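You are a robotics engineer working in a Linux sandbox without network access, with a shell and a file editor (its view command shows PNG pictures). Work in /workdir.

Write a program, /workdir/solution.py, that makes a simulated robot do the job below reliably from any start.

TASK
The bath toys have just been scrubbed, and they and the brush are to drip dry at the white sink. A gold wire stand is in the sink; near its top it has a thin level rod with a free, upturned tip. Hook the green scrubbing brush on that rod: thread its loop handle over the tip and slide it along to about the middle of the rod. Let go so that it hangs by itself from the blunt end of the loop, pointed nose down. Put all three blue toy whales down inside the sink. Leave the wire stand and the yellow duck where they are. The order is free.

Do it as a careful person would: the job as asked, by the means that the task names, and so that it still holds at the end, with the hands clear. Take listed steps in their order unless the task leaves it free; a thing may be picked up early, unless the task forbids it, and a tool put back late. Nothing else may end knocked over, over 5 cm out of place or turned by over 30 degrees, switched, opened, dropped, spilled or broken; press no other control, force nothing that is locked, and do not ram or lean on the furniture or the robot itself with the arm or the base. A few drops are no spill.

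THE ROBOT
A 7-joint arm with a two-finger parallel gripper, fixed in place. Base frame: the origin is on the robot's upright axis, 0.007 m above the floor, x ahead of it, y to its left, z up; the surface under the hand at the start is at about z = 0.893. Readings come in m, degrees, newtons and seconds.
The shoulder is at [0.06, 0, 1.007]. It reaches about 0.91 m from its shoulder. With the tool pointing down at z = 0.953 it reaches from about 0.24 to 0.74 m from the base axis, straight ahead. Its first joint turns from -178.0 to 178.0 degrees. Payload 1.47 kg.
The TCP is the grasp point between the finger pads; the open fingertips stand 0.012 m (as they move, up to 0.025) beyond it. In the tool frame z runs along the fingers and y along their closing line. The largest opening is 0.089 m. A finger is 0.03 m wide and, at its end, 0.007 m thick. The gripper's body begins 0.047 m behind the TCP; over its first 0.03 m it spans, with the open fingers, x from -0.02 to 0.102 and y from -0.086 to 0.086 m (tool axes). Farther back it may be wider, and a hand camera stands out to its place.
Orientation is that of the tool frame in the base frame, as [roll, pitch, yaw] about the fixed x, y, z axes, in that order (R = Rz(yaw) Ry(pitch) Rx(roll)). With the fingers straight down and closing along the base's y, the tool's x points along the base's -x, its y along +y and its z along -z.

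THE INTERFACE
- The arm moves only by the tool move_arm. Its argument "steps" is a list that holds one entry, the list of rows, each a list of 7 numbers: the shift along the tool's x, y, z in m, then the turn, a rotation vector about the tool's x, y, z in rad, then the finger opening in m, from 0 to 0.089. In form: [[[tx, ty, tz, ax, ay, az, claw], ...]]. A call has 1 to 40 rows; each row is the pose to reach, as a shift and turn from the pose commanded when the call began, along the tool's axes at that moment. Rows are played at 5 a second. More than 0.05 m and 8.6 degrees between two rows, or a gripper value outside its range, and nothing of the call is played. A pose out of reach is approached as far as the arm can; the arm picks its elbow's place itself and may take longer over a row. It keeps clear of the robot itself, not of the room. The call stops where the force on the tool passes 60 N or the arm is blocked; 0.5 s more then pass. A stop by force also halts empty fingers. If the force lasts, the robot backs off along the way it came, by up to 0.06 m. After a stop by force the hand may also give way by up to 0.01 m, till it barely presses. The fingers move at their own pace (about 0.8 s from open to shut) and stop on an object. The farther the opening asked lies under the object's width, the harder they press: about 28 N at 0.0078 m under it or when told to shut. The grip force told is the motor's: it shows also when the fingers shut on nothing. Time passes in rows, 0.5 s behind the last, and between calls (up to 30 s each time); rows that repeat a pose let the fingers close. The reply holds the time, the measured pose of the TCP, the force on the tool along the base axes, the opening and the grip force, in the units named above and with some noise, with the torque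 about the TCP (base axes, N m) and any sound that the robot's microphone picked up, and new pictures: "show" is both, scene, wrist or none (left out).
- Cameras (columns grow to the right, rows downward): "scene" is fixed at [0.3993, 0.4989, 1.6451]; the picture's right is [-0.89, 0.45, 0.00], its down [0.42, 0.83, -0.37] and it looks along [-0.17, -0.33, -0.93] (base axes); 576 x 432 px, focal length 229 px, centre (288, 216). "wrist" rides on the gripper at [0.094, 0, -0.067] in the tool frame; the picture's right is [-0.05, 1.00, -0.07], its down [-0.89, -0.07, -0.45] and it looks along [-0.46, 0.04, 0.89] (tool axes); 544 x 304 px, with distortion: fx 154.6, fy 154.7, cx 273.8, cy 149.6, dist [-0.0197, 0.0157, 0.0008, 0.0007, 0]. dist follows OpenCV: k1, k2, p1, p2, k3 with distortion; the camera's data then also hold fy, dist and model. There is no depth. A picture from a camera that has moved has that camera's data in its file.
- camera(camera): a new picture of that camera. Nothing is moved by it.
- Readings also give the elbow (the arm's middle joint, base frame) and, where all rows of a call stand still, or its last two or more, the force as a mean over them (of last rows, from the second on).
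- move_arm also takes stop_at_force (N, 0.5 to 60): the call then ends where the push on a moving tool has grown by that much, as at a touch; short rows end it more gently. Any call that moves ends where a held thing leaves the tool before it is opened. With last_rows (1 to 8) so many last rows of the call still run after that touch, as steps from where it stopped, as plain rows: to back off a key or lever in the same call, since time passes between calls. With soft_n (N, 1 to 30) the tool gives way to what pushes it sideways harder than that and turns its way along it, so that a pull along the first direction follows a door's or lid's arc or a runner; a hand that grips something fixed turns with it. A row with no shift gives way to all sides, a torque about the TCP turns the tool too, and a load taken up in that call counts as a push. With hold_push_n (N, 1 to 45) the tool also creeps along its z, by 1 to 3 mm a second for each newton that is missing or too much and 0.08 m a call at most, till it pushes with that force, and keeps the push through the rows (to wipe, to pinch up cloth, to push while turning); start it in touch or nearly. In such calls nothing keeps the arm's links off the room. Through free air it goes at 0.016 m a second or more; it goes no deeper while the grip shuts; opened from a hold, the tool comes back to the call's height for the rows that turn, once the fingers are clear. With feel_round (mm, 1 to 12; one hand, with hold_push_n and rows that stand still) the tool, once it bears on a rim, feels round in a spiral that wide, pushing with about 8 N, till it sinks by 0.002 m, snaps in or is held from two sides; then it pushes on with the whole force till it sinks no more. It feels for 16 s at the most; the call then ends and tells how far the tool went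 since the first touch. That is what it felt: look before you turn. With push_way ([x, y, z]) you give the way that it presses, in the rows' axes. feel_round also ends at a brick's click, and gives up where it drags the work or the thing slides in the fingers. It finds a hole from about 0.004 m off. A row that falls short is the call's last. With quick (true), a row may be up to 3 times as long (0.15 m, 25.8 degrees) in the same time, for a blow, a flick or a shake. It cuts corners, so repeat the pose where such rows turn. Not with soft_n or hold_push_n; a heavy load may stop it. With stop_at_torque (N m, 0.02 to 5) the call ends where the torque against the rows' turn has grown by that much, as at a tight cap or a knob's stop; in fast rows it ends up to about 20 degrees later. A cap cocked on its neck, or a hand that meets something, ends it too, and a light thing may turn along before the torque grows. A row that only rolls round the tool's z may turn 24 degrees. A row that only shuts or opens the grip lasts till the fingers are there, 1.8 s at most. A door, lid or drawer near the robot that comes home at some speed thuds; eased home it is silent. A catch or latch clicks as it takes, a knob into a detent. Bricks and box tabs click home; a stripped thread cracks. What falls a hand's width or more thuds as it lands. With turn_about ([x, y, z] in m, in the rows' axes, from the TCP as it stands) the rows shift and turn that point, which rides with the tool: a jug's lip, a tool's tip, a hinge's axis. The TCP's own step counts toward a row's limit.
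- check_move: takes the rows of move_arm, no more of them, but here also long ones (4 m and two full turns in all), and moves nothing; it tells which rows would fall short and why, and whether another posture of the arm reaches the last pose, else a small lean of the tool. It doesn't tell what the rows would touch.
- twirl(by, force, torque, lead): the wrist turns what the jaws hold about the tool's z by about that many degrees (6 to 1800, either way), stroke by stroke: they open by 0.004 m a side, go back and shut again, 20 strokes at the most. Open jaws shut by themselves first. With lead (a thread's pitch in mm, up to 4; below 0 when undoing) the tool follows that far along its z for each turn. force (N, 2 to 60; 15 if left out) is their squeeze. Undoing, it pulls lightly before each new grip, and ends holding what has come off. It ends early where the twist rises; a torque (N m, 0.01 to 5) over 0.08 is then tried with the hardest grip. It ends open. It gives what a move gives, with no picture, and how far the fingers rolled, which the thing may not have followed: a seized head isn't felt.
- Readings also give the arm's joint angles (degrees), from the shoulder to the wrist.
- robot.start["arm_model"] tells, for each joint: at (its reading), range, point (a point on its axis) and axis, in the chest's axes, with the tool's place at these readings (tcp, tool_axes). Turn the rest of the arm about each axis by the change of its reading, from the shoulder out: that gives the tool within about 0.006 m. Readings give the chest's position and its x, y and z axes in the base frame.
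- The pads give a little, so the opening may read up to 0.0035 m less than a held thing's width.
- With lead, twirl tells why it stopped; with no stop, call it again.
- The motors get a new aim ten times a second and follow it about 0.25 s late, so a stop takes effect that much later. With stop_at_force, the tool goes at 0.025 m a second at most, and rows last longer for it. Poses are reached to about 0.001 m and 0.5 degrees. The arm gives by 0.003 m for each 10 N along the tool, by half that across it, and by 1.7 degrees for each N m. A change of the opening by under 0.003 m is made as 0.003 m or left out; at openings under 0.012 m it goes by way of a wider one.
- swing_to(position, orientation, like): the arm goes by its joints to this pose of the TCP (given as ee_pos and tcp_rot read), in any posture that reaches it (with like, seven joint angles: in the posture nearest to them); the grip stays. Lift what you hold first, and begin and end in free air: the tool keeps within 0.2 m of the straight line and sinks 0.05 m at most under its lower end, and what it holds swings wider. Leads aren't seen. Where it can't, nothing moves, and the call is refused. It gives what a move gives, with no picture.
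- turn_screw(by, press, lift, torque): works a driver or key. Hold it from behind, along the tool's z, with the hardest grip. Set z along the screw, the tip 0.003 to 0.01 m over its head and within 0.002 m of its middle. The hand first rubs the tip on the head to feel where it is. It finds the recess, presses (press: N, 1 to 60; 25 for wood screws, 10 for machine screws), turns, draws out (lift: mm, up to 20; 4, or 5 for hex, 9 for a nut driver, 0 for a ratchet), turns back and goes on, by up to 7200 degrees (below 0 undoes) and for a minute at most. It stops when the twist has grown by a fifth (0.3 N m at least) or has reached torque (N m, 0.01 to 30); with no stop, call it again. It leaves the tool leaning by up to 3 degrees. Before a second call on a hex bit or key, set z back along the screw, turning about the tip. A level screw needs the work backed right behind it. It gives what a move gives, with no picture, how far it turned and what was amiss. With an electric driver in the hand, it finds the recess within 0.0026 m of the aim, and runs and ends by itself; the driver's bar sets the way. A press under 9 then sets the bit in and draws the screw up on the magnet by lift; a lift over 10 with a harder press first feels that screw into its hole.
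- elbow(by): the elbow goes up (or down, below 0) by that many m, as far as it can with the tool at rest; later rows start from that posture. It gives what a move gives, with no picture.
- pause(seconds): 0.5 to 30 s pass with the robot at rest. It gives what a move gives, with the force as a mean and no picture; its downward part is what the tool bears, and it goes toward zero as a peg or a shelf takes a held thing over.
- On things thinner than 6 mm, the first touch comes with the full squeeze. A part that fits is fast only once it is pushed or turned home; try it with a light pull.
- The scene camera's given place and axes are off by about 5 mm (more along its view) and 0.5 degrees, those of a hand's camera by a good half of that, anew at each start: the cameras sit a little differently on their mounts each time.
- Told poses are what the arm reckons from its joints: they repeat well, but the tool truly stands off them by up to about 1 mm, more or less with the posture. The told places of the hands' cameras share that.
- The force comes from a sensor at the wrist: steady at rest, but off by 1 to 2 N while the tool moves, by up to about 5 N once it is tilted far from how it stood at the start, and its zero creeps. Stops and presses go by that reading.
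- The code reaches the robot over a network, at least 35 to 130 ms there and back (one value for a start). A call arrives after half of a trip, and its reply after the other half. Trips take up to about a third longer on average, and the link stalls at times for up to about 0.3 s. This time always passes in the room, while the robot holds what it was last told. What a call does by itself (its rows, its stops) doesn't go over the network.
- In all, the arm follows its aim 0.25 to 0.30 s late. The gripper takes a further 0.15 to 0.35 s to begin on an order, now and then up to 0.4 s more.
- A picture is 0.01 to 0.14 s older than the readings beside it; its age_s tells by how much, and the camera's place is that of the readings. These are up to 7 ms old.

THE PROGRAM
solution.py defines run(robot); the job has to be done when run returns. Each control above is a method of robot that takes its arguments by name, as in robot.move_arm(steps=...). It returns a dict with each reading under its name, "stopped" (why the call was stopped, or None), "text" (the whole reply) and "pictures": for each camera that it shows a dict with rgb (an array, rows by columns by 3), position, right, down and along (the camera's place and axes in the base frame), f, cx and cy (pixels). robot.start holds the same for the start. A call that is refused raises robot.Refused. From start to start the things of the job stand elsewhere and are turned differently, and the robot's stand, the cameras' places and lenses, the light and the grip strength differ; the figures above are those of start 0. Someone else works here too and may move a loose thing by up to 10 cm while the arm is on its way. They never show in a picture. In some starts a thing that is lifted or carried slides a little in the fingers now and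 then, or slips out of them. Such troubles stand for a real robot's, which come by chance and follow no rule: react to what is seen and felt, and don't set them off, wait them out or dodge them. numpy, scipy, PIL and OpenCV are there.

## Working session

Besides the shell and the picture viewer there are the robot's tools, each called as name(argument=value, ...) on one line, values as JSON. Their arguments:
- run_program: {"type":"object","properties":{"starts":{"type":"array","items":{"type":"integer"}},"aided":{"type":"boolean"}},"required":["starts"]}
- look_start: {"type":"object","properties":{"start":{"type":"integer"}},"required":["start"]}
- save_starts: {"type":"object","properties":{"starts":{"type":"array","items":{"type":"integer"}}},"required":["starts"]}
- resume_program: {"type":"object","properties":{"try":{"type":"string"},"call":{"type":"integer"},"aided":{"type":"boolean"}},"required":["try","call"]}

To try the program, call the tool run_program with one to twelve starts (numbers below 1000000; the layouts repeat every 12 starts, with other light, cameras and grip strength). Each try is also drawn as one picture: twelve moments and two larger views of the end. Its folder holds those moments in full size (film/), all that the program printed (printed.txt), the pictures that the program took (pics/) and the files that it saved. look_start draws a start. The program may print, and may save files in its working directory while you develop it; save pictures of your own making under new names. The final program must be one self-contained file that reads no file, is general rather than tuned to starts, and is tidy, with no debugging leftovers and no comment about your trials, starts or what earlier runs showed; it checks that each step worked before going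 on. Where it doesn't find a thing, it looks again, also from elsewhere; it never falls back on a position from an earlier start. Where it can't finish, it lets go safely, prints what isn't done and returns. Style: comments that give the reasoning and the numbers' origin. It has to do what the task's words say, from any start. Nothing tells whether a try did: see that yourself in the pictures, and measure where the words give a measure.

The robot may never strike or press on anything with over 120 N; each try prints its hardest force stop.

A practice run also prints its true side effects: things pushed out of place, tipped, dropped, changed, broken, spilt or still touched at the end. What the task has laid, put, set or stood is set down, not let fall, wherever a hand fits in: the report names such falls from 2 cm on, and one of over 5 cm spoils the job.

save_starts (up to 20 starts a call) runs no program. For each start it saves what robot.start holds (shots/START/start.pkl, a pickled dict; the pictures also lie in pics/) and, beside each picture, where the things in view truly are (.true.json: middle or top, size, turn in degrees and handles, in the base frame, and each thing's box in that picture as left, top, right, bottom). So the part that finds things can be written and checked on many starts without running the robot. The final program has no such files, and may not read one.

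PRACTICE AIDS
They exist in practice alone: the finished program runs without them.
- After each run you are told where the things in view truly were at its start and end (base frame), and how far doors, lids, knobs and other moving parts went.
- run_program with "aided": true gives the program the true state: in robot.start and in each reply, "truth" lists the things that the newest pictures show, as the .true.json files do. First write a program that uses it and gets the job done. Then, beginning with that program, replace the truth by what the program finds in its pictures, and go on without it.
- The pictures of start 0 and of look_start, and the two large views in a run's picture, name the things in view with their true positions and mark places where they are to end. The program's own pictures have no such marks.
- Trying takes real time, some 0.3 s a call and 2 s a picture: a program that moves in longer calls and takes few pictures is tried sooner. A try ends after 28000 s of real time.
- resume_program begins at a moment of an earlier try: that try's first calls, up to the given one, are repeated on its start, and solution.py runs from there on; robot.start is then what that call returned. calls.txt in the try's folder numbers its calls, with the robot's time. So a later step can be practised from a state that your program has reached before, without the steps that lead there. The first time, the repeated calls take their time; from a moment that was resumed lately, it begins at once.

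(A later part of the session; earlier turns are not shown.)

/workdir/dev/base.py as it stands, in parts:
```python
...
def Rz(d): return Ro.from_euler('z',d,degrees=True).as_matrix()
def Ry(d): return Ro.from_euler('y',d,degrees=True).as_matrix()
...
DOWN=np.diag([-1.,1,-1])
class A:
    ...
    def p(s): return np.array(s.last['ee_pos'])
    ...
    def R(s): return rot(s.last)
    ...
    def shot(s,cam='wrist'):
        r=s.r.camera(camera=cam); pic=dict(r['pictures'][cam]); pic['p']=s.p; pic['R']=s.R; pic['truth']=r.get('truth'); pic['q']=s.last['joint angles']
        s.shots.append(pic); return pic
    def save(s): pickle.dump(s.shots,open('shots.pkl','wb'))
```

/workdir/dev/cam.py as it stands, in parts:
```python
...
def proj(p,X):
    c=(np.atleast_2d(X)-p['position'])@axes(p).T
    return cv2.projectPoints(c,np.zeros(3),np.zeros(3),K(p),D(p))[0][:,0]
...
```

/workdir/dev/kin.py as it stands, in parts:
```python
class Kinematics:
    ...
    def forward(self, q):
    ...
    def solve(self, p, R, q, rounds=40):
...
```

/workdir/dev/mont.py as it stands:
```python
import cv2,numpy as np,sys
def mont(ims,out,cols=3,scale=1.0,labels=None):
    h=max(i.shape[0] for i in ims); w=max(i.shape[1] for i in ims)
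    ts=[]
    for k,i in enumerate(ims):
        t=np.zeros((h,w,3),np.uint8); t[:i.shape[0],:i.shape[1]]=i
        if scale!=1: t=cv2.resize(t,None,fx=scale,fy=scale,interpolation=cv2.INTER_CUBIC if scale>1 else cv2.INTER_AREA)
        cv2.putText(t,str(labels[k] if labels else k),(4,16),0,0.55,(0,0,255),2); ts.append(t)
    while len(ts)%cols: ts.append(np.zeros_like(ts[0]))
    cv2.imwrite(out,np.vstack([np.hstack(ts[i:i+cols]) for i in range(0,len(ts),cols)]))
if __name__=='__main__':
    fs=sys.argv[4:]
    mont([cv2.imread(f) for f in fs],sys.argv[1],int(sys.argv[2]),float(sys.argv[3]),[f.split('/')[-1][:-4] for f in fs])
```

```bash
cd /workdir; d=$(ls -d runs/*start19|tail -1); cat $d/printed.txt | cut -c1-200;  python3 dev/mont.py v/m.png 4 0.75 $(ls $d/pics/*wrist.png | tail -20)
```

```text
go [0.1162 0.2986 1.33  ] err [-0.0003 -0.0002 -0.0002] 0.0 None [77.2, -9.1, 1.7, 61.0, 0.3, 128.1, -101.0] [0.0599, 0.006, 1.3049] [0.2, 0.0, 0.1] 0.0887 1.8
swing [  95.   -6.    0.   63.    0.  123. -168.] dq [-8.4 -0.1  7.2  0.1  1.   0.  -0.7] dp [-0.0015  0.0002 -0.0003] max 67.0 dt 2.2 None [0.2, 0.4, -0.1]
swing [  71.   -6.    0.   63.    0.  123. -168.] dq [ 3.7  0.  -3.2 -0.  -0.4  0.2  0.4] dp [ 0.0003 -0.0005 -0.0001] max 15.2 dt 1.6 None [0.0, 0.0, 0.0]
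swing [  48.   -6.    0.   63.    0.  123. -168.] dq [-0.5  0.1  0.3 -0.3  0.2  0.4 -0.2] dp [ 0.0002 -0.0009  0.0003] max 27.2 dt 1.5 None [0.3, 0.1, 0.3]
swing [  24.   -6.    0.   63.    0.  123. -168.] dq [ 0.3  0.1 -0.6 -0.2  0.2  0.4 -0.3] dp [-0.0001 -0.0017  0.0002] max 23.1 dt 1.5 None [0.4, -0.3, 0.1]
swing [   1.   -6.    0.   63.    0.  123. -168.] dq [ 1.3 -0.1 -1.2 -0.  -0.2  0.2 -0.1] dp [-0.0009 -0.001  -0.0001] max 23.9 dt 1.5 None [0.1, -0.2, 0.2]
swing [ -23.   -6.    0.   63.    0.  123. -168.] dq [ 2.7  0.3 -2.2 -0.4 -0.3  0.4  0.1] dp [-0.      0.0005  0.0002] max 24.9 dt 2.3 None [0.2, -0.1, 0.3]
swing [ -46.   -6.    0.   63.    0.  123. -168.] dq [ 0.6  0.1 -0.7 -0.3  0.1  0.2 -0.2] dp [-0.0005 -0.0002  0.0002] max 26.2 dt 1.4 None [0.0, -0.1, 0.3]
swing [ -70.   -6.    0.   63.    0.  123. -168.] dq [ 4.3  0.2 -3.8 -0.3 -0.3  0.3  0.6] dp [-0.0001  0.0003  0.0002] max 24.2 dt 1.6 None [0.4, -0.1, 0.1]
swing [-70. -13.   0.  88.  -0.  70.   0.] dq [-3.3 -0.1  2.6  0.2  1.  -0.1 -0.9] dp [0.0001 0.0005 0.    ] max 167.4 dt 4.4 None [0.1, -0.7, -0.4]
swing [-53. -13.   0.  88.  -0.  70.   0.] dq [-0.9 -0.   0.6 -0.   0.1  0.1  0.1] dp [-0.0012 -0.0006  0.0003] max 19.8 dt 2.1 None [0.2, -0.9, 0.0]
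swing [-37. -13.   0.  88.  -0.  70.   0.] dq [ 0.9  0.1 -0.7 -0.  -0.5  0.1  0.3] dp [-0.0001 -0.0001 -0.0001] max 17.4 dt 1.4 None [-0.3, -1.0, 0.1]
swing [-20. -13.   0.  88.  -0.  70.   0.] dq [ 0.7 -0.  -0.5 -0.  -0.3  0.2  0.2] dp [-0.0005  0.0002 -0.0004] max 15.6 dt 1.4 None [-0.2, -1.0, 0.0]
swing [ -4. -13.   0.  88.  -0.  70.   0.] dq [-0.8  0.2  0.5 -0.2  0.2  0.3 -0. ] dp [-0.0002 -0.0013  0.0003] max 15.8 dt 2.1 None [0.1, -1.0, 0.2]
swing [ 13. -13.   0.  88.  -0.  70.   0.] dq [-0.3  0.1  0.2 -0.1  0.1  0.3 -0.4] dp [ 0.0001 -0.0002  0.0003] max 17.3 dt 1.3 None [0.2, -0.4, 0.1]
swing [ 29. -13.   0.  88.  -0.  70.   0.] dq [-0.4 -0.   0.4 -0.   0.   0.2 -0. ] dp [-0.0008  0.0003 -0.0001] max 16.8 dt 1.3 None [-0.3, -0.4, 0.5]
swing [ 46. -13.   0.  88.  -0.  70.   0.] dq [-2.2  0.1  1.7 -0.1  0.6  0.2 -0.4] dp [ 0.0004 -0.0004 -0.0003] max 16.9 dt 2.1 None [0.0, -0.6, 0.5]
swing [ 62. -13.   0.  88.  -0.  70.   0.] dq [-2.3  0.1  1.8 -0.1  0.8  0.3 -0.7] dp [ 0.0001  0.0005 -0.0005] max 18.7 dt 1.5 None [0.0, -0.5, 0.6]
swing [ 79. -13.   0.  88.  -0.  70.   0.] dq [-2.7  0.1  2.2 -0.3  0.6  0.5 -0.2] dp [ 0.0001 -0.0002  0.0001] max 18.8 dt 1.3 None [0.2, 0.0, 0.8]
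swing [ 95. -13.   0.  88.  -0.  70.   0.] dq [-1.2  0.1  1.  -0.2  0.2  0.5 -0. ] dp [ 0.0002 -0.0008  0.0002] max 19.2 dt 1.5 None [0.1, 0.1, 0.7]
refused it found no way there; nothing moved
swing [ 62. -58.   0. 152.   0. -34.   0.] dq [ 31.4  45.7   1.  -64.6   0.2 104.2  -0.1] dp [-0.1824  0.2313 -0.1398] max 104.2 dt 0.0 None [0.1, 0.1, 0.7]
t: 35.8
ee_pos: [0.0163, 0.4972, 1.3102]
tcp_rot: [-180.0, -34.8, 94.8]
force: [0.1, 0.1, 0.7]
torque: [-0.04, 0.01, 0.05]
gripper_width: 0.0887
finger_force: 0.0
joint angles: [93.8, -12.8, 1.0, 87.5, 0.2, 70.6, 0.0]
elbow: [0.0601, -0.014, 1.3041]
chest position: [-0.0001, -0.0002, 1.007]
chest axes: [[1.0, 0.0001, 0.0], [-0.0001, 1.0, 0.0], [0.0, 0.0, 1.0]]
```

View /workdir/v/m.png

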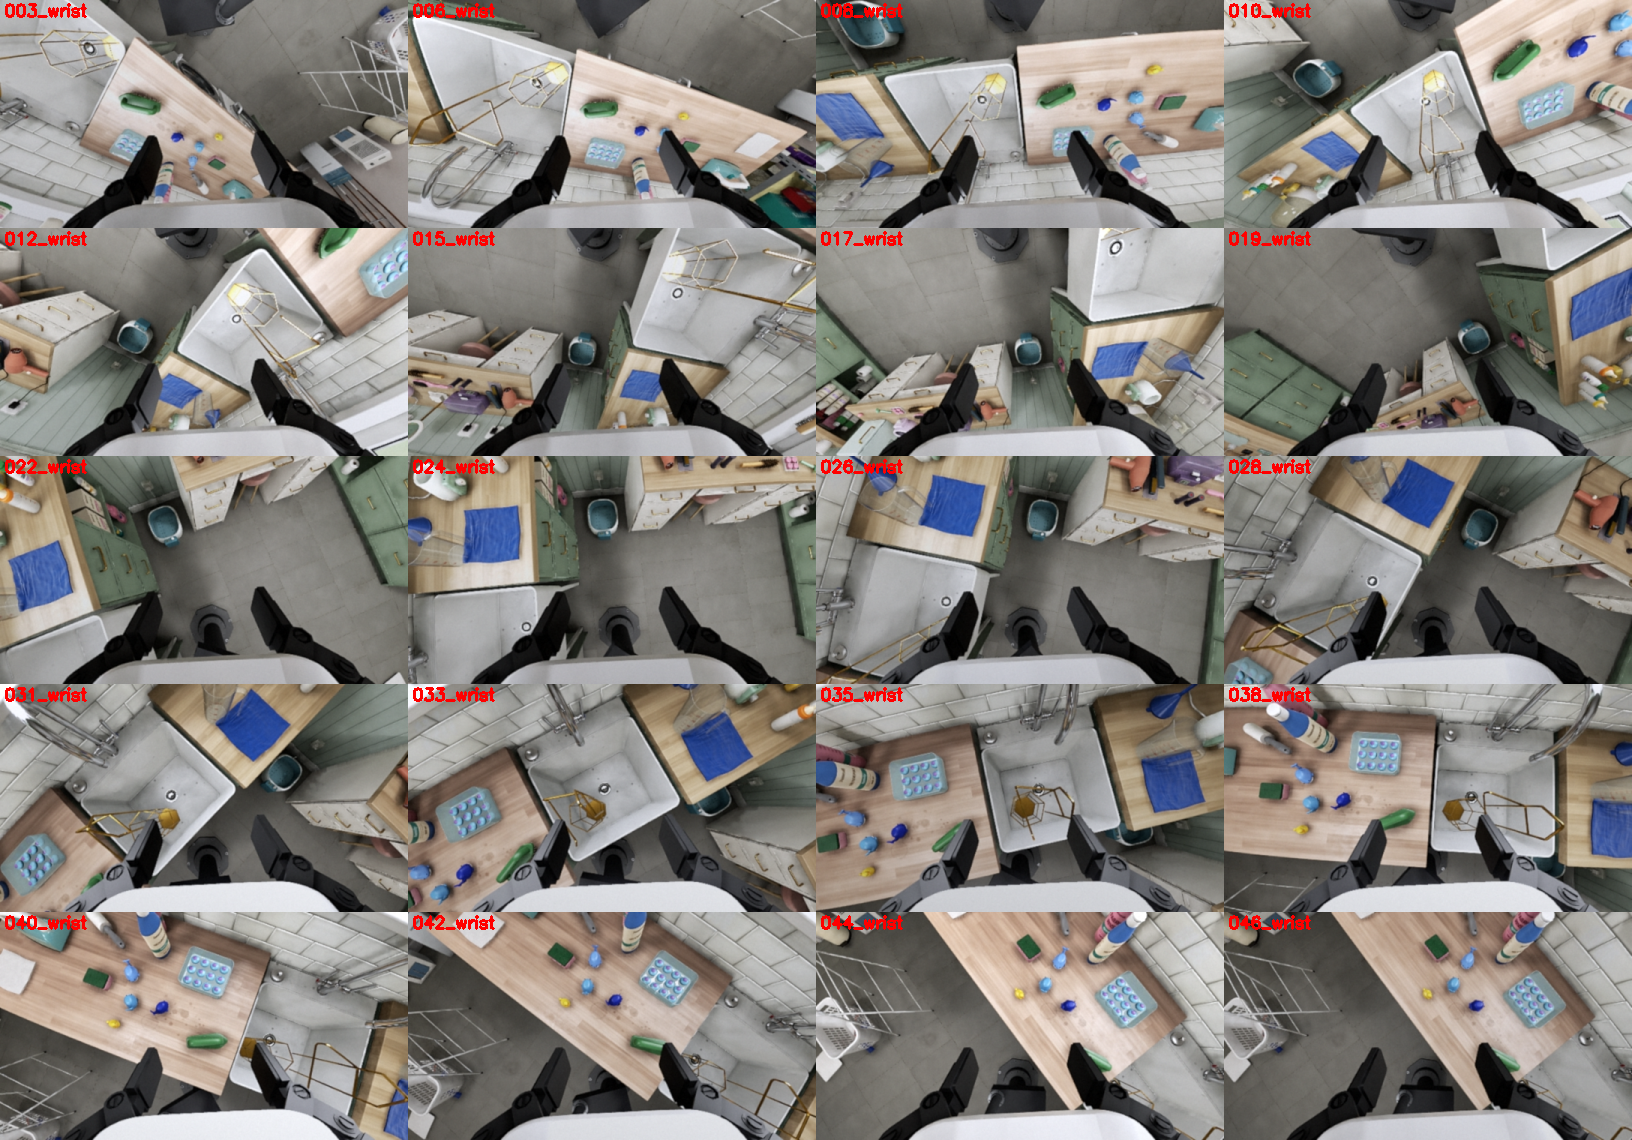

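```bash
cd /workdir; python3 dev/mont.py v/m.png 3 0.9 shots/19/pics/000_scene.png runs/004_start19/pics/000_scene.png runs/004_start19/pics/047_scene.png; cat shots/19/pics/000_scene.json runs/004_start19/pics/000_scene.json
```

```text
{"position": [0.3991, 0.6489, 1.6559], "right": [-0.7542, 0.6567, 0.0], "down": [0.5939, 0.6821, -0.4267], "along": [-0.2802, -0.3218, -0.9044], "f": 241.5, "cx": 288.0, "cy": 216.0, "age_s": 0.035}{"position": [0.3991, 0.6489, 1.6559], "right": [-0.7542, 0.6567, 0.0], "down": [0.5939, 0.6821, -0.4267], "along": [-0.2802, -0.3218, -0.9044], "f": 241.5, "cx": 288.0, "cy": 216.0, "age_s": 0.035}
```

View /workdir/v/m.png

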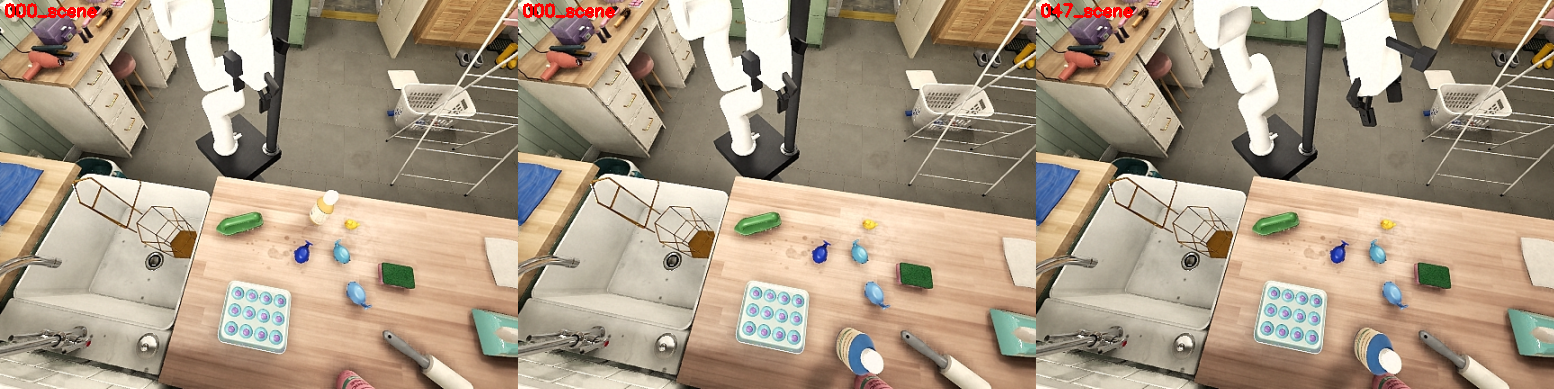

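```bash
cd /workdir; cat > /tmp/t.py <<'E'
import sys;sys.path.insert(0,'dev')
from cam import *;from mont import mont
from scipy.spatial.transform import Rotation as Ro
S=pickle.load(open('runs/004_start19/shots.pkl','rb'))
o=np.array([0.703,0.21,0.902]);R=Ro.from_euler('z',39,degrees=True).as_matrix()
def rect(p,z):
    i,j=np.meshgrid(np.arange(800),np.arange(800));g=np.stack([(350-j)/1000,(400-i)/1000,0*i+z],-1).reshape(-1,3)
    uv=proj(p,g@R.T+o).reshape(800,800,2).astype(np.float32)
    im=cv2.remap(p['rgb'][:,:,::-1],uv[...,0],uv[...,1],cv2.INTER_CUBIC)
    im[::50,::4]=(0,0,255);im[::4,::50]=(0,0,255);im[:,400]=(255,0,0);im[350]=(255,0,0);return im
mont([rect(S[15],0),rect(S[14],-0.04),rect(S[13],-0.35),rect(S[12],-0.04)],'v/m.png',2)
E
python3 /tmp/t.py
```

```text
(no output)
```

View /workdir/v/m.png

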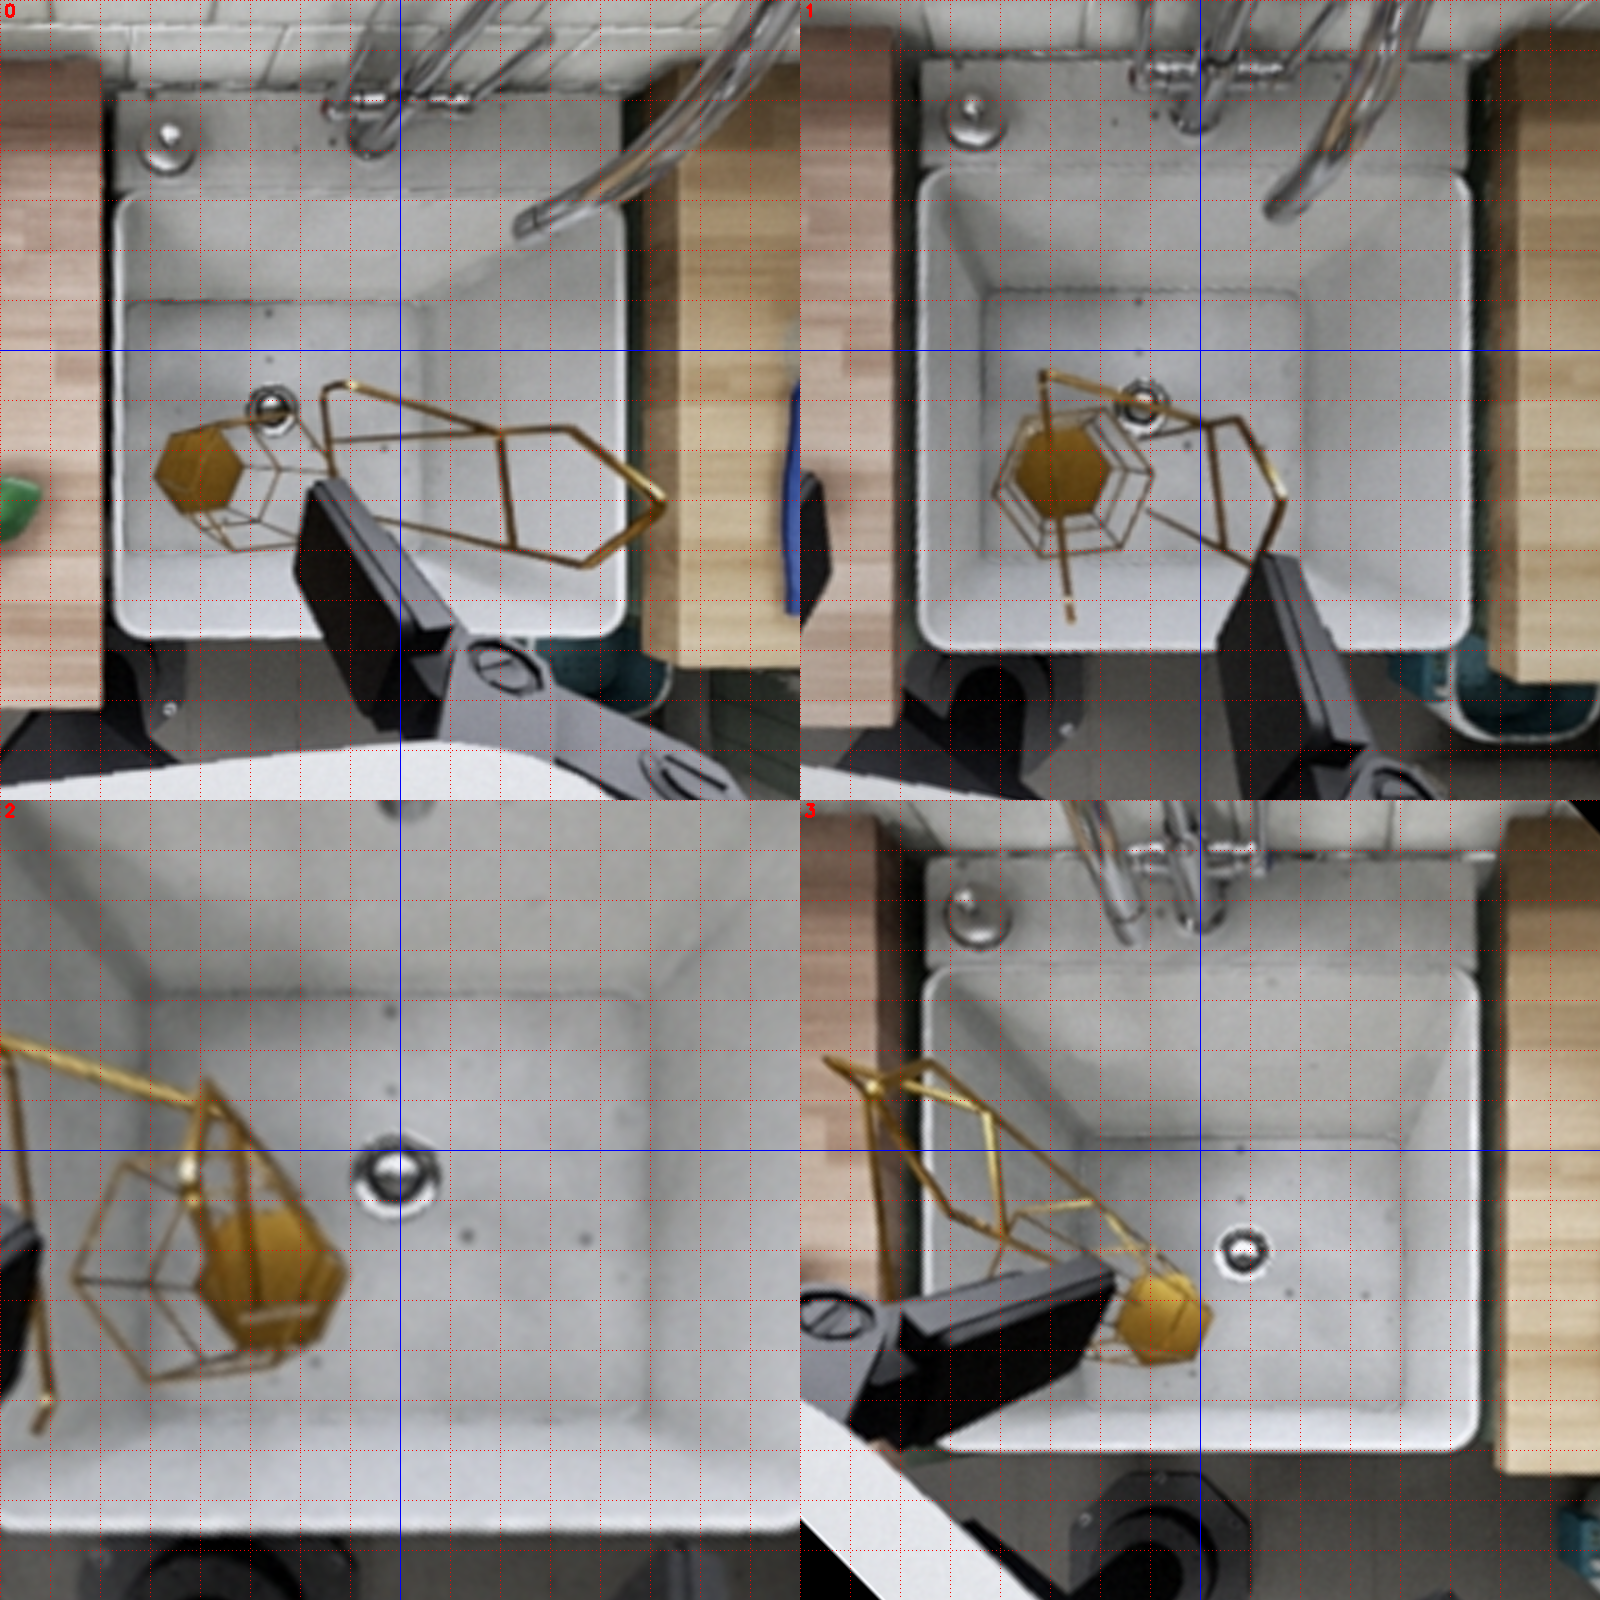

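```bash
cd /workdir
cat dev/base.py dev/kin.py > solution.py; cat >> solution.py <<'E'
def run(robot):
    a=A(robot); k=Kinematics(robot.start)
    w=robot.start['pictures']['wrist']; cp=a.R.T@(w['position']-a.p); ca=a.R.T@w['along']; lean=np.degrees(np.arctan2(-ca[0],ca[2]))
    n=int(np.ceil((1.31-a.p[2])/0.04)); a.last=robot.move_arm(steps=[[[0,0,-(1.31-a.p[2])*(i+1)/n,0,0,0,0.089] for i in range(n)]])
    def swing(q):
        p,R,_,_=k.forward(q)
        try: a.last=robot.swing_to(position=p[0].tolist(),orientation=Ro.from_matrix(R[0]).as_euler('xyz',degrees=True).tolist(),like=np.degrees(q).tolist())
        except robot.Refused as e: print('refused',e)
    def post(r,z,tilt,az,q7=0):
        q,e=k.solve(np.array([0.06+r,0,z]),Ry(-tilt)@Rz(180)@DOWN,np.radians([0,-20,0,90,0,60,0])); q=q[0]; q[0]+=np.radians(az); q[6]=np.radians(q7)
        if e[0]>1e-3: print('ik',e)
        return q
    back=168*np.sign(a.last['joint angles'][6])
    for az in (60,20,-20): swing(post(0.34,1.31,0,az,back)); a.shot()
    T={t['name']:t for s in [robot.start]+a.shots for t in s['truth']}
    o=np.array(T['utility sink']['centre']); o[2]=T['utility sink']['foot_top_z'][1]+0.04; R=Rz(T['utility sink']['yaw']+90)
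    for Y in (-0.15,0.05,0.25,0.43,0.61,0.79):
        c=o+R@[-0.33,Y,0]-[0.06,0,0]; r=np.clip(np.hypot(*c[:2])+0.09,0.34,0.6)
        swing(post(r,o[2]+0.39,np.interp(r,[0.42,0.6],[0,20]),np.degrees(np.arctan2(c[1],c[0])),back)); a.shot()
    for Y in (0.8,0.63,0.47,0.31,0.15,0,-0.15):
        c=o+R@[-0.12,Y,0]-[0.06,0,0]; r=np.clip(np.hypot(*c[:2])-0.04,0.44,0.68)
        swing(post(r,o[2]+0.37,np.interp(r,[0.5,0.68],[28,40]),np.degrees(np.arctan2(c[1],c[0])))); a.shot()
    a.shots[0]['start']={k:v for k,v in robot.start.items()}
    a.save()
E
```

```text
(no output)
```

run_program(starts=[0,1,2,3,4,5,6,7,8,9,10,11], aided=true)

```text
start 0: the program ran to its end; ended at 33 s after 33 calls; force stops 0; side effects: none; picture: runs/005_start0/film.png
truly, at the start (base frame, m): scrubbing brush middle [0.359, 0.14, 0.935], turned 82.0 degrees; roll stand arm top [0.518, -0.125, 1.078], turned -86.0 degrees; toy whale middle [0.351, 0.616, 0.918], turned -67.0 degrees; utility sink middle [0.653, -0.251, 0.423], turned -83.0 degrees; toy whale middle [0.548, 0.222, 0.918], turned 127.0 degrees; toy whale middle [0.527, 0.497, 0.918], turned -70.0 degrees; laundry capsule middle [0.642, 0.209, 0.907], turned 90.0 degrees; laundry capsule middle [0.636, 0.258, 0.907], turned 92.0 degrees; laundry capsule middle [0.685, 0.215, 0.907], turned 101.0 degrees; laundry capsule middle [0.679, 0.263, 0.907], turned 98.0 degrees; laundry capsule middle [0.631, 0.306, 0.907], turned 92.0 degrees; laundry capsule middle [0.728, 0.22, 0.907], turned 97.0 degrees; capsule tub middle [0.676, 0.285, 0.917], turned -83.0 degrees; laundry capsule middle [0.673, 0.311, 0.907], turned 90.0 degrees; laundry capsule middle [0.722, 0.268, 0.907], turned 92.0 degrees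; laundry capsule middle [0.624, 0.355, 0.907], turned 96.0 degrees
truly, at the end (base frame, m): scrubbing brush middle [0.359, 0.14, 0.935], turned 82.0 degrees; roll stand arm top [0.518, -0.125, 1.078], turned -86.0 degrees; toy whale middle [0.351, 0.616, 0.918], turned -67.0 degrees; utility sink middle [0.653, -0.251, 0.423], turned -83.0 degrees; toy whale middle [0.548, 0.222, 0.918], turned 127.0 degrees; toy whale middle [0.527, 0.497, 0.918], turned -70.0 degrees; tap spout middle [0.815, -0.232, 1.123], turned to 0.0 degrees (shut 0.0, open 60.0)
truly, parts that move: tap spout turns from 0 (shut) to 60 (open) degrees: 0 at the start, 0 to 0 on the way, 0 at the end
ik [0.0064]
ik [0.0064]

start 1: the program ran to its end; ended at 30 s after 33 calls; force stops 0; side effects: none; picture: runs/005_start1/film.png
truly, at the start (base frame, m): scrubbing brush middle [0.601, 0.104, 0.944], turned 93.0 degrees; roll stand arm top [0.542, -0.164, 1.086], turned -71.0 degrees; toy whale middle [0.511, 0.395, 0.928], turned 117.0 degrees; utility sink middle [0.693, -0.304, 0.432], turned -87.0 degrees; toy whale middle [0.531, 0.242, 0.928], turned 12.0 degrees; toy whale middle [0.575, 0.54, 0.928], turned 95.0 degrees; travel wash bottle flip lid middle [0.364, 0.171, 1.07], turned to -0.0 degrees (shut 0.0, open 150.0)
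truly, at the end (base frame, m): scrubbing brush middle [0.601, 0.104, 0.944], turned 93.0 degrees; roll stand arm top [0.542, -0.164, 1.086], turned -71.0 degrees; toy whale middle [0.511, 0.395, 0.928], turned 117.0 degrees; utility sink middle [0.693, -0.304, 0.432], turned -87.0 degrees; toy whale middle [0.531, 0.242, 0.928], turned 12.0 degrees; toy whale middle [0.575, 0.54, 0.928], turned 95.0 degrees; tap spout middle [0.855, -0.296, 1.132], turned to 0.0 degrees (shut 0.0, open 60.0)
truly, parts that move: travel wash bottle flip lid turns from 0 (shut) to 150 (open) degrees: -0 at the start, -0 to -0 on the way, -0 at the end; tap spout turns from 0 (shut) to 60 (open) degrees: 0 at the start, 0 to 0 on the way, 0 at the end
ik [0.0135]
ik [0.0135]

start 2: the program ran to its end; ended at 37 s after 33 calls; force stops 0; side effects: none; picture: runs/005_start2/film.png
truly, at the start (base frame, m): scrubbing brush middle [0.47, 0.209, 0.94], turned 138.0 degrees; roll stand arm top [0.5, -0.152, 1.082], turned -72.0 degrees; toy whale middle [0.296, 0.299, 0.923], turned 132.0 degrees; utility sink middle [0.644, -0.264, 0.428], turned -85.0 degrees; toy whale middle [0.427, 0.402, 0.923], turned 49.0 degrees; toy whale middle [0.529, 0.422, 0.923], turned 94.0 degrees
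truly, at the end (base frame, m): scrubbing brush middle [0.47, 0.209, 0.94], turned 138.0 degrees; roll stand arm top [0.5, -0.152, 1.082], turned -72.0 degrees; toy whale middle [0.296, 0.299, 0.923], turned 132.0 degrees; utility sink middle [0.644, -0.264, 0.428], turned -85.0 degrees; toy whale middle [0.427, 0.402, 0.923], turned 49.0 degrees; toy whale middle [0.529, 0.422, 0.923], turned 94.0 degrees; tap spout middle [0.806, -0.249, 1.128], turned to 0.0 degrees (shut 0.0, open 60.0)
truly, parts that move: tap spout turns from 0 (shut) to 60 (open) degrees: 0 at the start, 0 to 0 on the way, 0 at the end
ik [0.0097]
ik [0.0097]

start 3: the program ran to its end; ended at 32 s after 33 calls; force stops 0; side effects: none; picture: runs/005_start3/film.png
truly, at the start (base frame, m): scrubbing brush middle [0.466, 0.088, 0.932], turned -72.0 degrees; roll stand arm top [0.474, -0.139, 1.075], turned -72.0 degrees; toy whale middle [0.327, 0.159, 0.915], turned 123.0 degrees; utility sink middle [0.617, -0.28, 0.42], turned -92.0 degrees; toy whale middle [0.328, 0.599, 0.915], turned 112.0 degrees; toy whale middle [0.539, 0.388, 0.915], turned -123.0 degrees; sun lotion bottle flip lid middle [0.361, 0.428, 1.067], turned to -0.0 degrees (shut 0.0, open 150.0); sun lotion bottle middle [0.361, 0.428, 0.977], turned 140.0 degrees
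truly, at the end (base frame, m): scrubbing brush middle [0.466, 0.088, 0.932], turned -72.0 degrees; roll stand arm top [0.474, -0.139, 1.075], turned -72.0 degrees; toy whale middle [0.327, 0.159, 0.915], turned 123.0 degrees; utility sink middle [0.617, -0.28, 0.42], turned -92.0 degrees; toy whale middle [0.328, 0.599, 0.915], turned 112.0 degrees; toy whale middle [0.539, 0.388, 0.915], turned -123.0 degrees; tap spout middle [0.78, -0.286, 1.12], turned to 0.0 degrees (shut 0.0, open 60.0)
truly, parts that move: sun lotion bottle flip lid turns from 0 (shut) to 150 (open) degrees: -0 at the start, -0 to -0 on the way, -0 at the end; hand soap pump slides from 0 (shut) to 12 (open) mm: -0 at the start, -0 to -0 on the way, -0 at the end; tap spout turns from 0 (shut) to 60 (open) degrees: 0 at the start, 0 to 0 on the way, 0 at the end
ik [0.0037]

start 4: the program ran to its end; ended at 31 s after 33 calls; force stops 0; side effects: none; picture: runs/005_start4/film.png
truly, at the start (base frame, m): scrubbing brush middle [0.621, -0.04, 0.937], turned -49.0 degrees; roll stand arm top [0.351, -0.458, 1.08], turned -118.0 degrees; toy whale middle [0.573, 0.142, 0.92], turned -107.0 degrees; utility sink middle [0.365, -0.639, 0.425], turned -129.0 degrees; toy whale middle [0.842, -0.095, 0.92], turned 53.0 degrees; toy whale middle [0.776, 0.087, 0.92], turned 7.0 degrees
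truly, at the end (base frame, m): scrubbing brush middle [0.621, -0.04, 0.937], turned -49.0 degrees; utility sink middle [0.365, -0.639, 0.425], turned -129.0 degrees; toy whale middle [0.842, -0.095, 0.92], turned 53.0 degrees; toy whale middle [0.776, 0.087, 0.92], turned 7.0 degrees; tap spout middle [0.491, -0.742, 1.125], turned to 0.0 degrees (shut 0.0, open 60.0)
truly, parts that move: sun lotion bottle flip lid turns from 0 (shut) to 150 (open) degrees: -0 at the start, -0 to -0 on the way, -0 at the end; tap spout turns from 0 (shut) to 60 (open) degrees: 0 at the start, 0 to 0 on the way, 0 at the end
ik [0.0082]
ik [0.0082]

start 5: the program ran to its end; ended at 30 s after 33 calls; force stops 0; side effects: none; picture: runs/005_start5/film.png
truly, at the start (base frame, m): scrubbing brush middle [0.515, 0.052, 0.94], turned 15.0 degrees; roll stand arm top [0.517, -0.186, 1.083], turned -105.0 degrees; toy whale middle [0.517, 0.391, 0.921], turned -95.0 degrees; utility sink middle [0.64, -0.326, 0.428], turned -94.0 degrees; toy whale middle [0.48, 0.312, 0.921], turned -101.0 degrees; toy whale middle [0.339, 0.228, 0.921], turned -168.0 degrees; saline bottle flip lid middle [0.509, 0.204, 1.005], turned to -0.0 degrees (shut 0.0, open 150.0); saline bottle middle [0.509, 0.204, 0.95], turned -162.0 degrees; rubber duck middle [0.442, 0.403, 0.918], turned 86.0 degrees
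truly, at the end (base frame, m): scrubbing brush middle [0.515, 0.052, 0.94], turned 15.0 degrees; roll stand arm top [0.517, -0.186, 1.083], turned -105.0 degrees; utility sink middle [0.64, -0.326, 0.428], turned -94.0 degrees; toy whale middle [0.339, 0.228, 0.921], turned -168.0 degrees; tap spout middle [0.802, -0.336, 1.128], turned to 0.0 degrees (shut 0.0, open 60.0)
truly, parts that move: saline bottle flip lid turns from 0 (shut) to 150 (open) degrees: -0 at the start, -0 to -0 on the way, -0 at the end; tap spout turns from 0 (shut) to 60 (open) degrees: 0 at the start, 0 to 0 on the way, 0 at the end
ik [0.0097]
ik [0.0097]

start 6: the program ran to its end; ended at 30 s after 33 calls; force stops 0; side effects: none; picture: runs/005_start6/film.png
truly, at the start (base frame, m): scrubbing brush middle [0.426, 0.064, 0.951], turned -75.0 degrees; roll stand arm top [0.536, -0.178, 1.094], turned -76.0 degrees; toy whale middle [0.564, 0.324, 0.935], turned -116.0 degrees; utility sink middle [0.683, -0.313, 0.439], turned -90.0 degrees; toy whale middle [0.601, 0.21, 0.935], turned -123.0 degrees; toy whale middle [0.6, 0.127, 0.935], turned -177.0 degrees
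truly, at the end (base frame, m): scrubbing brush middle [0.426, 0.064, 0.951], turned -75.0 degrees; roll stand arm top [0.536, -0.178, 1.094], turned -76.0 degrees; toy whale middle [0.564, 0.324, 0.935], turned -116.0 degrees; utility sink middle [0.683, -0.313, 0.439], turned -90.0 degrees; toy whale middle [0.601, 0.21, 0.935], turned -123.0 degrees; toy whale middle [0.6, 0.127, 0.935], turned -177.0 degrees; tap spout middle [0.846, -0.311, 1.139], turned to 0.0 degrees (shut 0.0, open 60.0)
truly, parts that move: tap spout turns from 0 (shut) to 60 (open) degrees: 0 at the start, 0 to 0 on the way, 0 at the end
ik [0.0192]
ik [0.003]
ik [0.0192]

start 7: the program ran to its end; ended at 32 s after 33 calls; force stops 0; side effects: none; picture: runs/005_start7/film.png
truly, at the start (base frame, m): scrubbing brush middle [0.299, 0.433, 0.944], turned -27.0 degrees; roll stand arm top [0.505, 0.235, 1.087], turned -44.0 degrees; toy whale middle [0.203, 0.645, 0.928], turned 106.0 degrees; utility sink middle [0.703, 0.21, 0.432], turned -51.0 degrees; toy whale middle [0.169, 0.843, 0.928], turned -20.0 degrees; toy whale middle [0.108, 0.726, 0.928], turned 164.0 degrees
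truly, at the end (base frame, m): scrubbing brush middle [0.299, 0.433, 0.944], turned -27.0 degrees; roll stand arm top [0.505, 0.235, 1.087], turned -44.0 degrees; toy whale middle [0.203, 0.645, 0.928], turned 106.0 degrees; utility sink middle [0.703, 0.21, 0.432], turned -51.0 degrees; toy whale middle [0.169, 0.843, 0.928], turned -20.0 degrees; toy whale middle [0.108, 0.726, 0.928], turned 164.0 degrees; tap spout middle [0.83, 0.312, 1.132], turned to 0.0 degrees (shut 0.0, open 60.0)
truly, parts that move: conditioner bottle flip lid turns from 0 (shut) to 150 (open) degrees: -0 at the start, -0 to -0 on the way, -0 at the end; tap spout turns from 0 (shut) to 60 (open) degrees: 0 at the start, 0 to 0 on the way, 0 at the end
ik [0.0108]
ik [0.0076]
ik [0.0135]

start 8: the program ran to its end; ended at 35 s after 33 calls; force stops 0; side effects: none; picture: runs/005_start8/film.png
truly, at the start (base frame, m): scrubbing brush middle [0.573, 0.051, 0.947], turned 38.0 degrees; roll stand arm top [0.478, -0.162, 1.089], turned -88.0 degrees; toy whale middle [0.514, 0.364, 0.929], turned -96.0 degrees; utility sink middle [0.608, -0.325, 0.435], turned -95.0 degrees; toy whale middle [0.578, 0.503, 0.929], turned 11.0 degrees; toy whale middle [0.634, 0.304, 0.929], turned 0.0 degrees; laundry capsule middle [0.697, 0.132, 0.918], turned 77.0 degrees; tap spout middle [0.77, -0.34, 1.135], turned to 0.0 degrees (shut 0.0, open 60.0); laundry capsule middle [0.738, 0.129, 0.918], turned 89.0 degrees; laundry capsule middle [0.701, 0.178, 0.918], turned 80.0 degrees
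truly, at the end (base frame, m): scrubbing brush middle [0.573, 0.051, 0.947], turned 38.0 degrees; roll stand arm top [0.478, -0.162, 1.089], turned -88.0 degrees; toy whale middle [0.514, 0.364, 0.929], turned -96.0 degrees; utility sink middle [0.608, -0.325, 0.435], turned -95.0 degrees; toy whale middle [0.578, 0.503, 0.929], turned 11.0 degrees; toy whale middle [0.634, 0.304, 0.929], turned 0.0 degrees; tap spout middle [0.77, -0.34, 1.135], turned to 0.0 degrees (shut 0.0, open 60.0)
truly, parts that move: tap spout turns from 0 (shut) to 60 (open) degrees: 0 at the start, 0 to 0 on the way, 0 at the end; serum bottle flip lid turns from 0 (shut) to 150 (open) degrees: -0 at the start, -0 to -0 on the way, -0 at the end
ik [0.0123]
ik [0.0165]

start 9: the program ran to its end; ended at 31 s after 33 calls; force stops 0; side effects: none; picture: runs/005_start9/film.png
truly, at the start (base frame, m): scrubbing brush middle [0.443, 0.229, 0.933], turned 145.0 degrees; roll stand arm top [0.485, -0.191, 1.075], turned -85.0 degrees; toy whale middle [0.546, 0.496, 0.917], turned -95.0 degrees; utility sink middle [0.613, -0.355, 0.421], turned -96.0 degrees; toy whale middle [0.582, 0.355, 0.917], turned -85.0 degrees; toy whale middle [0.405, 0.471, 0.917], turned -125.0 degrees; rubber duck middle [0.467, 0.562, 0.912], turned 84.0 degrees; hand soap pump middle [0.739, 0.411, 1.055], slid to -0.0 (shut 0.0, open 0.012)
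truly, at the end (base frame, m): scrubbing brush middle [0.443, 0.229, 0.933], turned 145.0 degrees; roll stand arm top [0.485, -0.191, 1.075], turned -85.0 degrees; toy whale middle [0.546, 0.496, 0.917], turned -95.0 degrees; utility sink middle [0.613, -0.355, 0.421], turned -96.0 degrees; toy whale middle [0.582, 0.355, 0.917], turned -85.0 degrees; toy whale middle [0.405, 0.471, 0.917], turned -125.0 degrees; tap spout middle [0.775, -0.372, 1.121], turned to 0.0 degrees (shut 0.0, open 60.0)
truly, parts that move: hand soap pump slides from 0 (shut) to 12 (open) mm: -0 at the start, -0 to -0 on the way, -0 at the end; tap spout turns from 0 (shut) to 60 (open) degrees: 0 at the start, 0 to 0 on the way, 0 at the end
ik [0.0046]
ik [0.0046]

start 10: the program ran to its end; ended at 32 s after 33 calls; force stops 0; side effects: none; picture: runs/005_start10/film.png
truly, at the start (base frame, m): scrubbing brush middle [0.539, -0.026, 0.937], turned 155.0 degrees; roll stand arm top [0.467, -0.403, 1.08], turned -103.0 degrees; toy whale middle [0.334, 0.102, 0.918], turned 91.0 degrees; utility sink middle [0.579, -0.549, 0.426], turned -96.0 degrees; toy whale middle [0.565, 0.318, 0.918], turned 78.0 degrees; toy whale middle [0.686, 0.355, 0.918], turned -2.0 degrees; sun lotion bottle flip lid middle [0.468, 0.204, 0.992], turned to -0.0 degrees (shut 0.0, open 150.0); sun lotion bottle middle [0.468, 0.204, 0.942], turned -9.0 degrees; rubber duck middle [0.441, 0.406, 0.915], turned 84.0 degrees; sink sponge middle [0.592, 0.405, 0.912]; lid middle [0.789, 0.217, 1.108], turned -117.0 degrees; toilet roll middle [0.42, 0.522, 0.945], turned -117.0 degrees; fabric rinse bottle middle [0.789, 0.217, 1.004], turned -117.0 degrees; toilet gel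 bottle flip lid middle [0.729, 0.527, 1.132], turned to -0.0 degrees (shut 0.0, open 150.0); laundry capsule middle [0.685, 0.043, 0.909], turned 83.0 degrees; laundry capsule middle [0.68, -0.002, 0.909], turned 79.0 degrees
truly, at the end (base frame, m): scrubbing brush middle [0.539, -0.026, 0.937], turned 155.0 degrees; roll stand arm top [0.467, -0.403, 1.08], turned -103.0 degrees; toy whale middle [0.334, 0.102, 0.918], turned 91.0 degrees; utility sink middle [0.579, -0.549, 0.426], turned -96.0 degrees; toy whale middle [0.565, 0.318, 0.918], turned 78.0 degrees; toy whale middle [0.686, 0.355, 0.918], turned -2.0 degrees; tap spout middle [0.74, -0.567, 1.126], turned to 0.0 degrees (shut 0.0, open 60.0)
truly, parts that move: sun lotion bottle flip lid turns from 0 (shut) to 150 (open) degrees: -0 at the start, -0 to -0 on the way, -0 at the end; toilet gel bottle flip lid turns from 0 (shut) to 150 (open) degrees: -0 at the start, -0 to -0 on the way, -0 at the end; tap spout turns from 0 (shut) to 60 (open) degrees: 0 at the start, 0 to 0 on the way, 0 at the end
ik [0.0095]
ik [0.0079]

start 11: the program ran to its end; ended at 33 s after 33 calls; force stops 0; side effects: none; picture: runs/005_start11/film.png
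truly, at the start (base frame, m): scrubbing brush middle [0.616, 0.127, 0.948], turned 100.0 degrees; roll stand arm top [0.568, -0.148, 1.09], turned -81.0 degrees; toy whale middle [0.547, 0.25, 0.931], turned -155.0 degrees; utility sink middle [0.697, -0.275, 0.436], turned -88.0 degrees; toy whale middle [0.529, 0.4, 0.931], turned -21.0 degrees; toy whale middle [0.406, 0.267, 0.931], turned 123.0 degrees; shower gel bottle flip lid middle [0.458, 0.11, 1.093], turned to -0.0 degrees (shut 0.0, open 150.0); shower gel bottle middle [0.458, 0.11, 0.998], turned -153.0 degrees
truly, at the end (base frame, m): scrubbing brush middle [0.616, 0.127, 0.948], turned 100.0 degrees; roll stand arm top [0.568, -0.148, 1.09], turned -81.0 degrees; toy whale middle [0.547, 0.25, 0.931], turned -155.0 degrees; utility sink middle [0.697, -0.275, 0.436], turned -88.0 degrees; toy whale middle [0.529, 0.4, 0.931], turned -21.0 degrees; toy whale middle [0.406, 0.267, 0.931], turned 123.0 degrees; tap spout middle [0.86, -0.269, 1.136], turned to 0.0 degrees (shut 0.0, open 60.0)
truly, parts that move: shower gel bottle flip lid turns from 0 (shut) to 150 (open) degrees: -0 at the start, -0 to -0 on the way, -0 at the end; self tan bottle flip lid turns from 0 (shut) to 150 (open) degrees: -0 at the start, -0 to -0 on the way, -0 at the end; serum bottle flip lid turns from 0 (shut) to 150 (open) degrees: -0 at the start, -0 to -0 on the way, -0 at the end; tap spout turns from 0 (shut) to 60 (open) degrees: 0 at the start, 0 to 0 on the way, 0 at the end
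ik [0.0174]
ik [0.0028]
ik [0.0174]
```

```bash
cd /workdir
cat > dev/data.py <<'E'
import pickle,glob,numpy as np
from scipy.spatial.transform import Rotation as Ro
def load(i):
    S=pickle.load(open(sorted(glob.glob(f'/workdir/runs/00[56]_start{i}/shots.pkl'))[-1],'rb'))
    th={}
    for s in [S[0]['start']]+S:
        for t in s['truth']: th[(t['name'],tuple(np.round(t.get('centre',t.get('top')),2)))]=t
    T=list(th.values()); k=[t for t in T if t['name']=='utility sink'][0]
    o=np.array(k['centre']); o[2]=k['foot_top_z'][1]+0.04
    return S,T,o,k['yaw']+90
E
python3 -c "
import sys;sys.path.insert(0,'dev')
from data import *;from mont import mont
np.set_printoptions(precision=3,suppress=True)
ims=[]
for i in range(12):
    S,T,o,y=load(i);ims.append(S[11 if i%2 else 7]['rgb'][:,:,::-1]);R=Ro.from_euler('z',y,degrees=True).as_matrix()
    f=lambda n:[(((np.array(t.get('centre',t.get('top')))-o)@R)[:2],t['yaw']-y) for t in T if t['name']==n]
    print(i,'sh',(([0.06,0,0]-o)@R)[:2],'rod',*f('roll stand arm')[0],'brush',f('scrubbing brush')[0][0],*[w[0] for w in f('toy whale')])
mont(ims,'v/m.png',3)
"
```

```text
0 sh [-0.558  0.321] rod [-0.119  0.142] -93.0 brush [-0.244  0.424] [-0.194  0.897] [-0.047  0.482] [-0.034  0.758]
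1 sh [-0.616  0.337] rod [-0.143  0.148] -74.0 brush [-0.071  0.412] [-0.145  0.708] [-0.133  0.554] [-0.074  0.849]
2 sh [-0.559  0.314] rod [-0.134  0.124] -77.0 brush [-0.132  0.486] [-0.298  0.591] [-0.158  0.682] [-0.055  0.693]
3 sh [-0.566  0.26 ] rod [-0.148  0.136] -70.0 brush [-0.164  0.363] [-0.305  0.429] [-0.32   0.868] [-0.101  0.665]
4 sh [-0.639  0.305] rod [-0.125  0.132] -79.0 brush [-0.178  0.627] [-0.33   0.738] [0.028 0.723] [-0.137  0.823]
5 sh [-0.601  0.285] rod [-0.132  0.131] -101.0 brush [-0.151  0.368] [-0.173  0.707] [-0.204  0.625] [-0.339  0.532]
6 sh [-0.623  0.313] rod [-0.147  0.135] -76.0 brush [-0.257  0.377] [-0.119  0.637] [-0.082  0.523] [-0.083  0.44 ]
7 sh [-0.632  0.241] rod [-0.138  0.144] -83.0 brush [-0.174  0.428] [-0.115  0.653] [-0.017  0.828] [-0.138  0.775]
8 sh [-0.574  0.276] rod [-0.144  0.151] -83.0 brush [-0.068  0.372] [-0.154  0.678] [-0.102  0.822] [-0.029  0.629]
9 sh [-0.587  0.295] rod [-0.144  0.15 ] -79.0 brush [-0.23   0.563] [-0.156  0.839] [-0.105  0.703] [-0.293  0.8  ]
10 sh [-0.574  0.492] rod [-0.127  0.133] -97.0 brush [-0.094  0.516] [-0.312  0.622] [-0.105  0.861] [0.012 0.91 ]
11 sh [-0.627  0.297] rod [-0.124  0.131] -83.0 brush [-0.067  0.405] [-0.132  0.53 ] [-0.144  0.68 ] [-0.272  0.552]
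```

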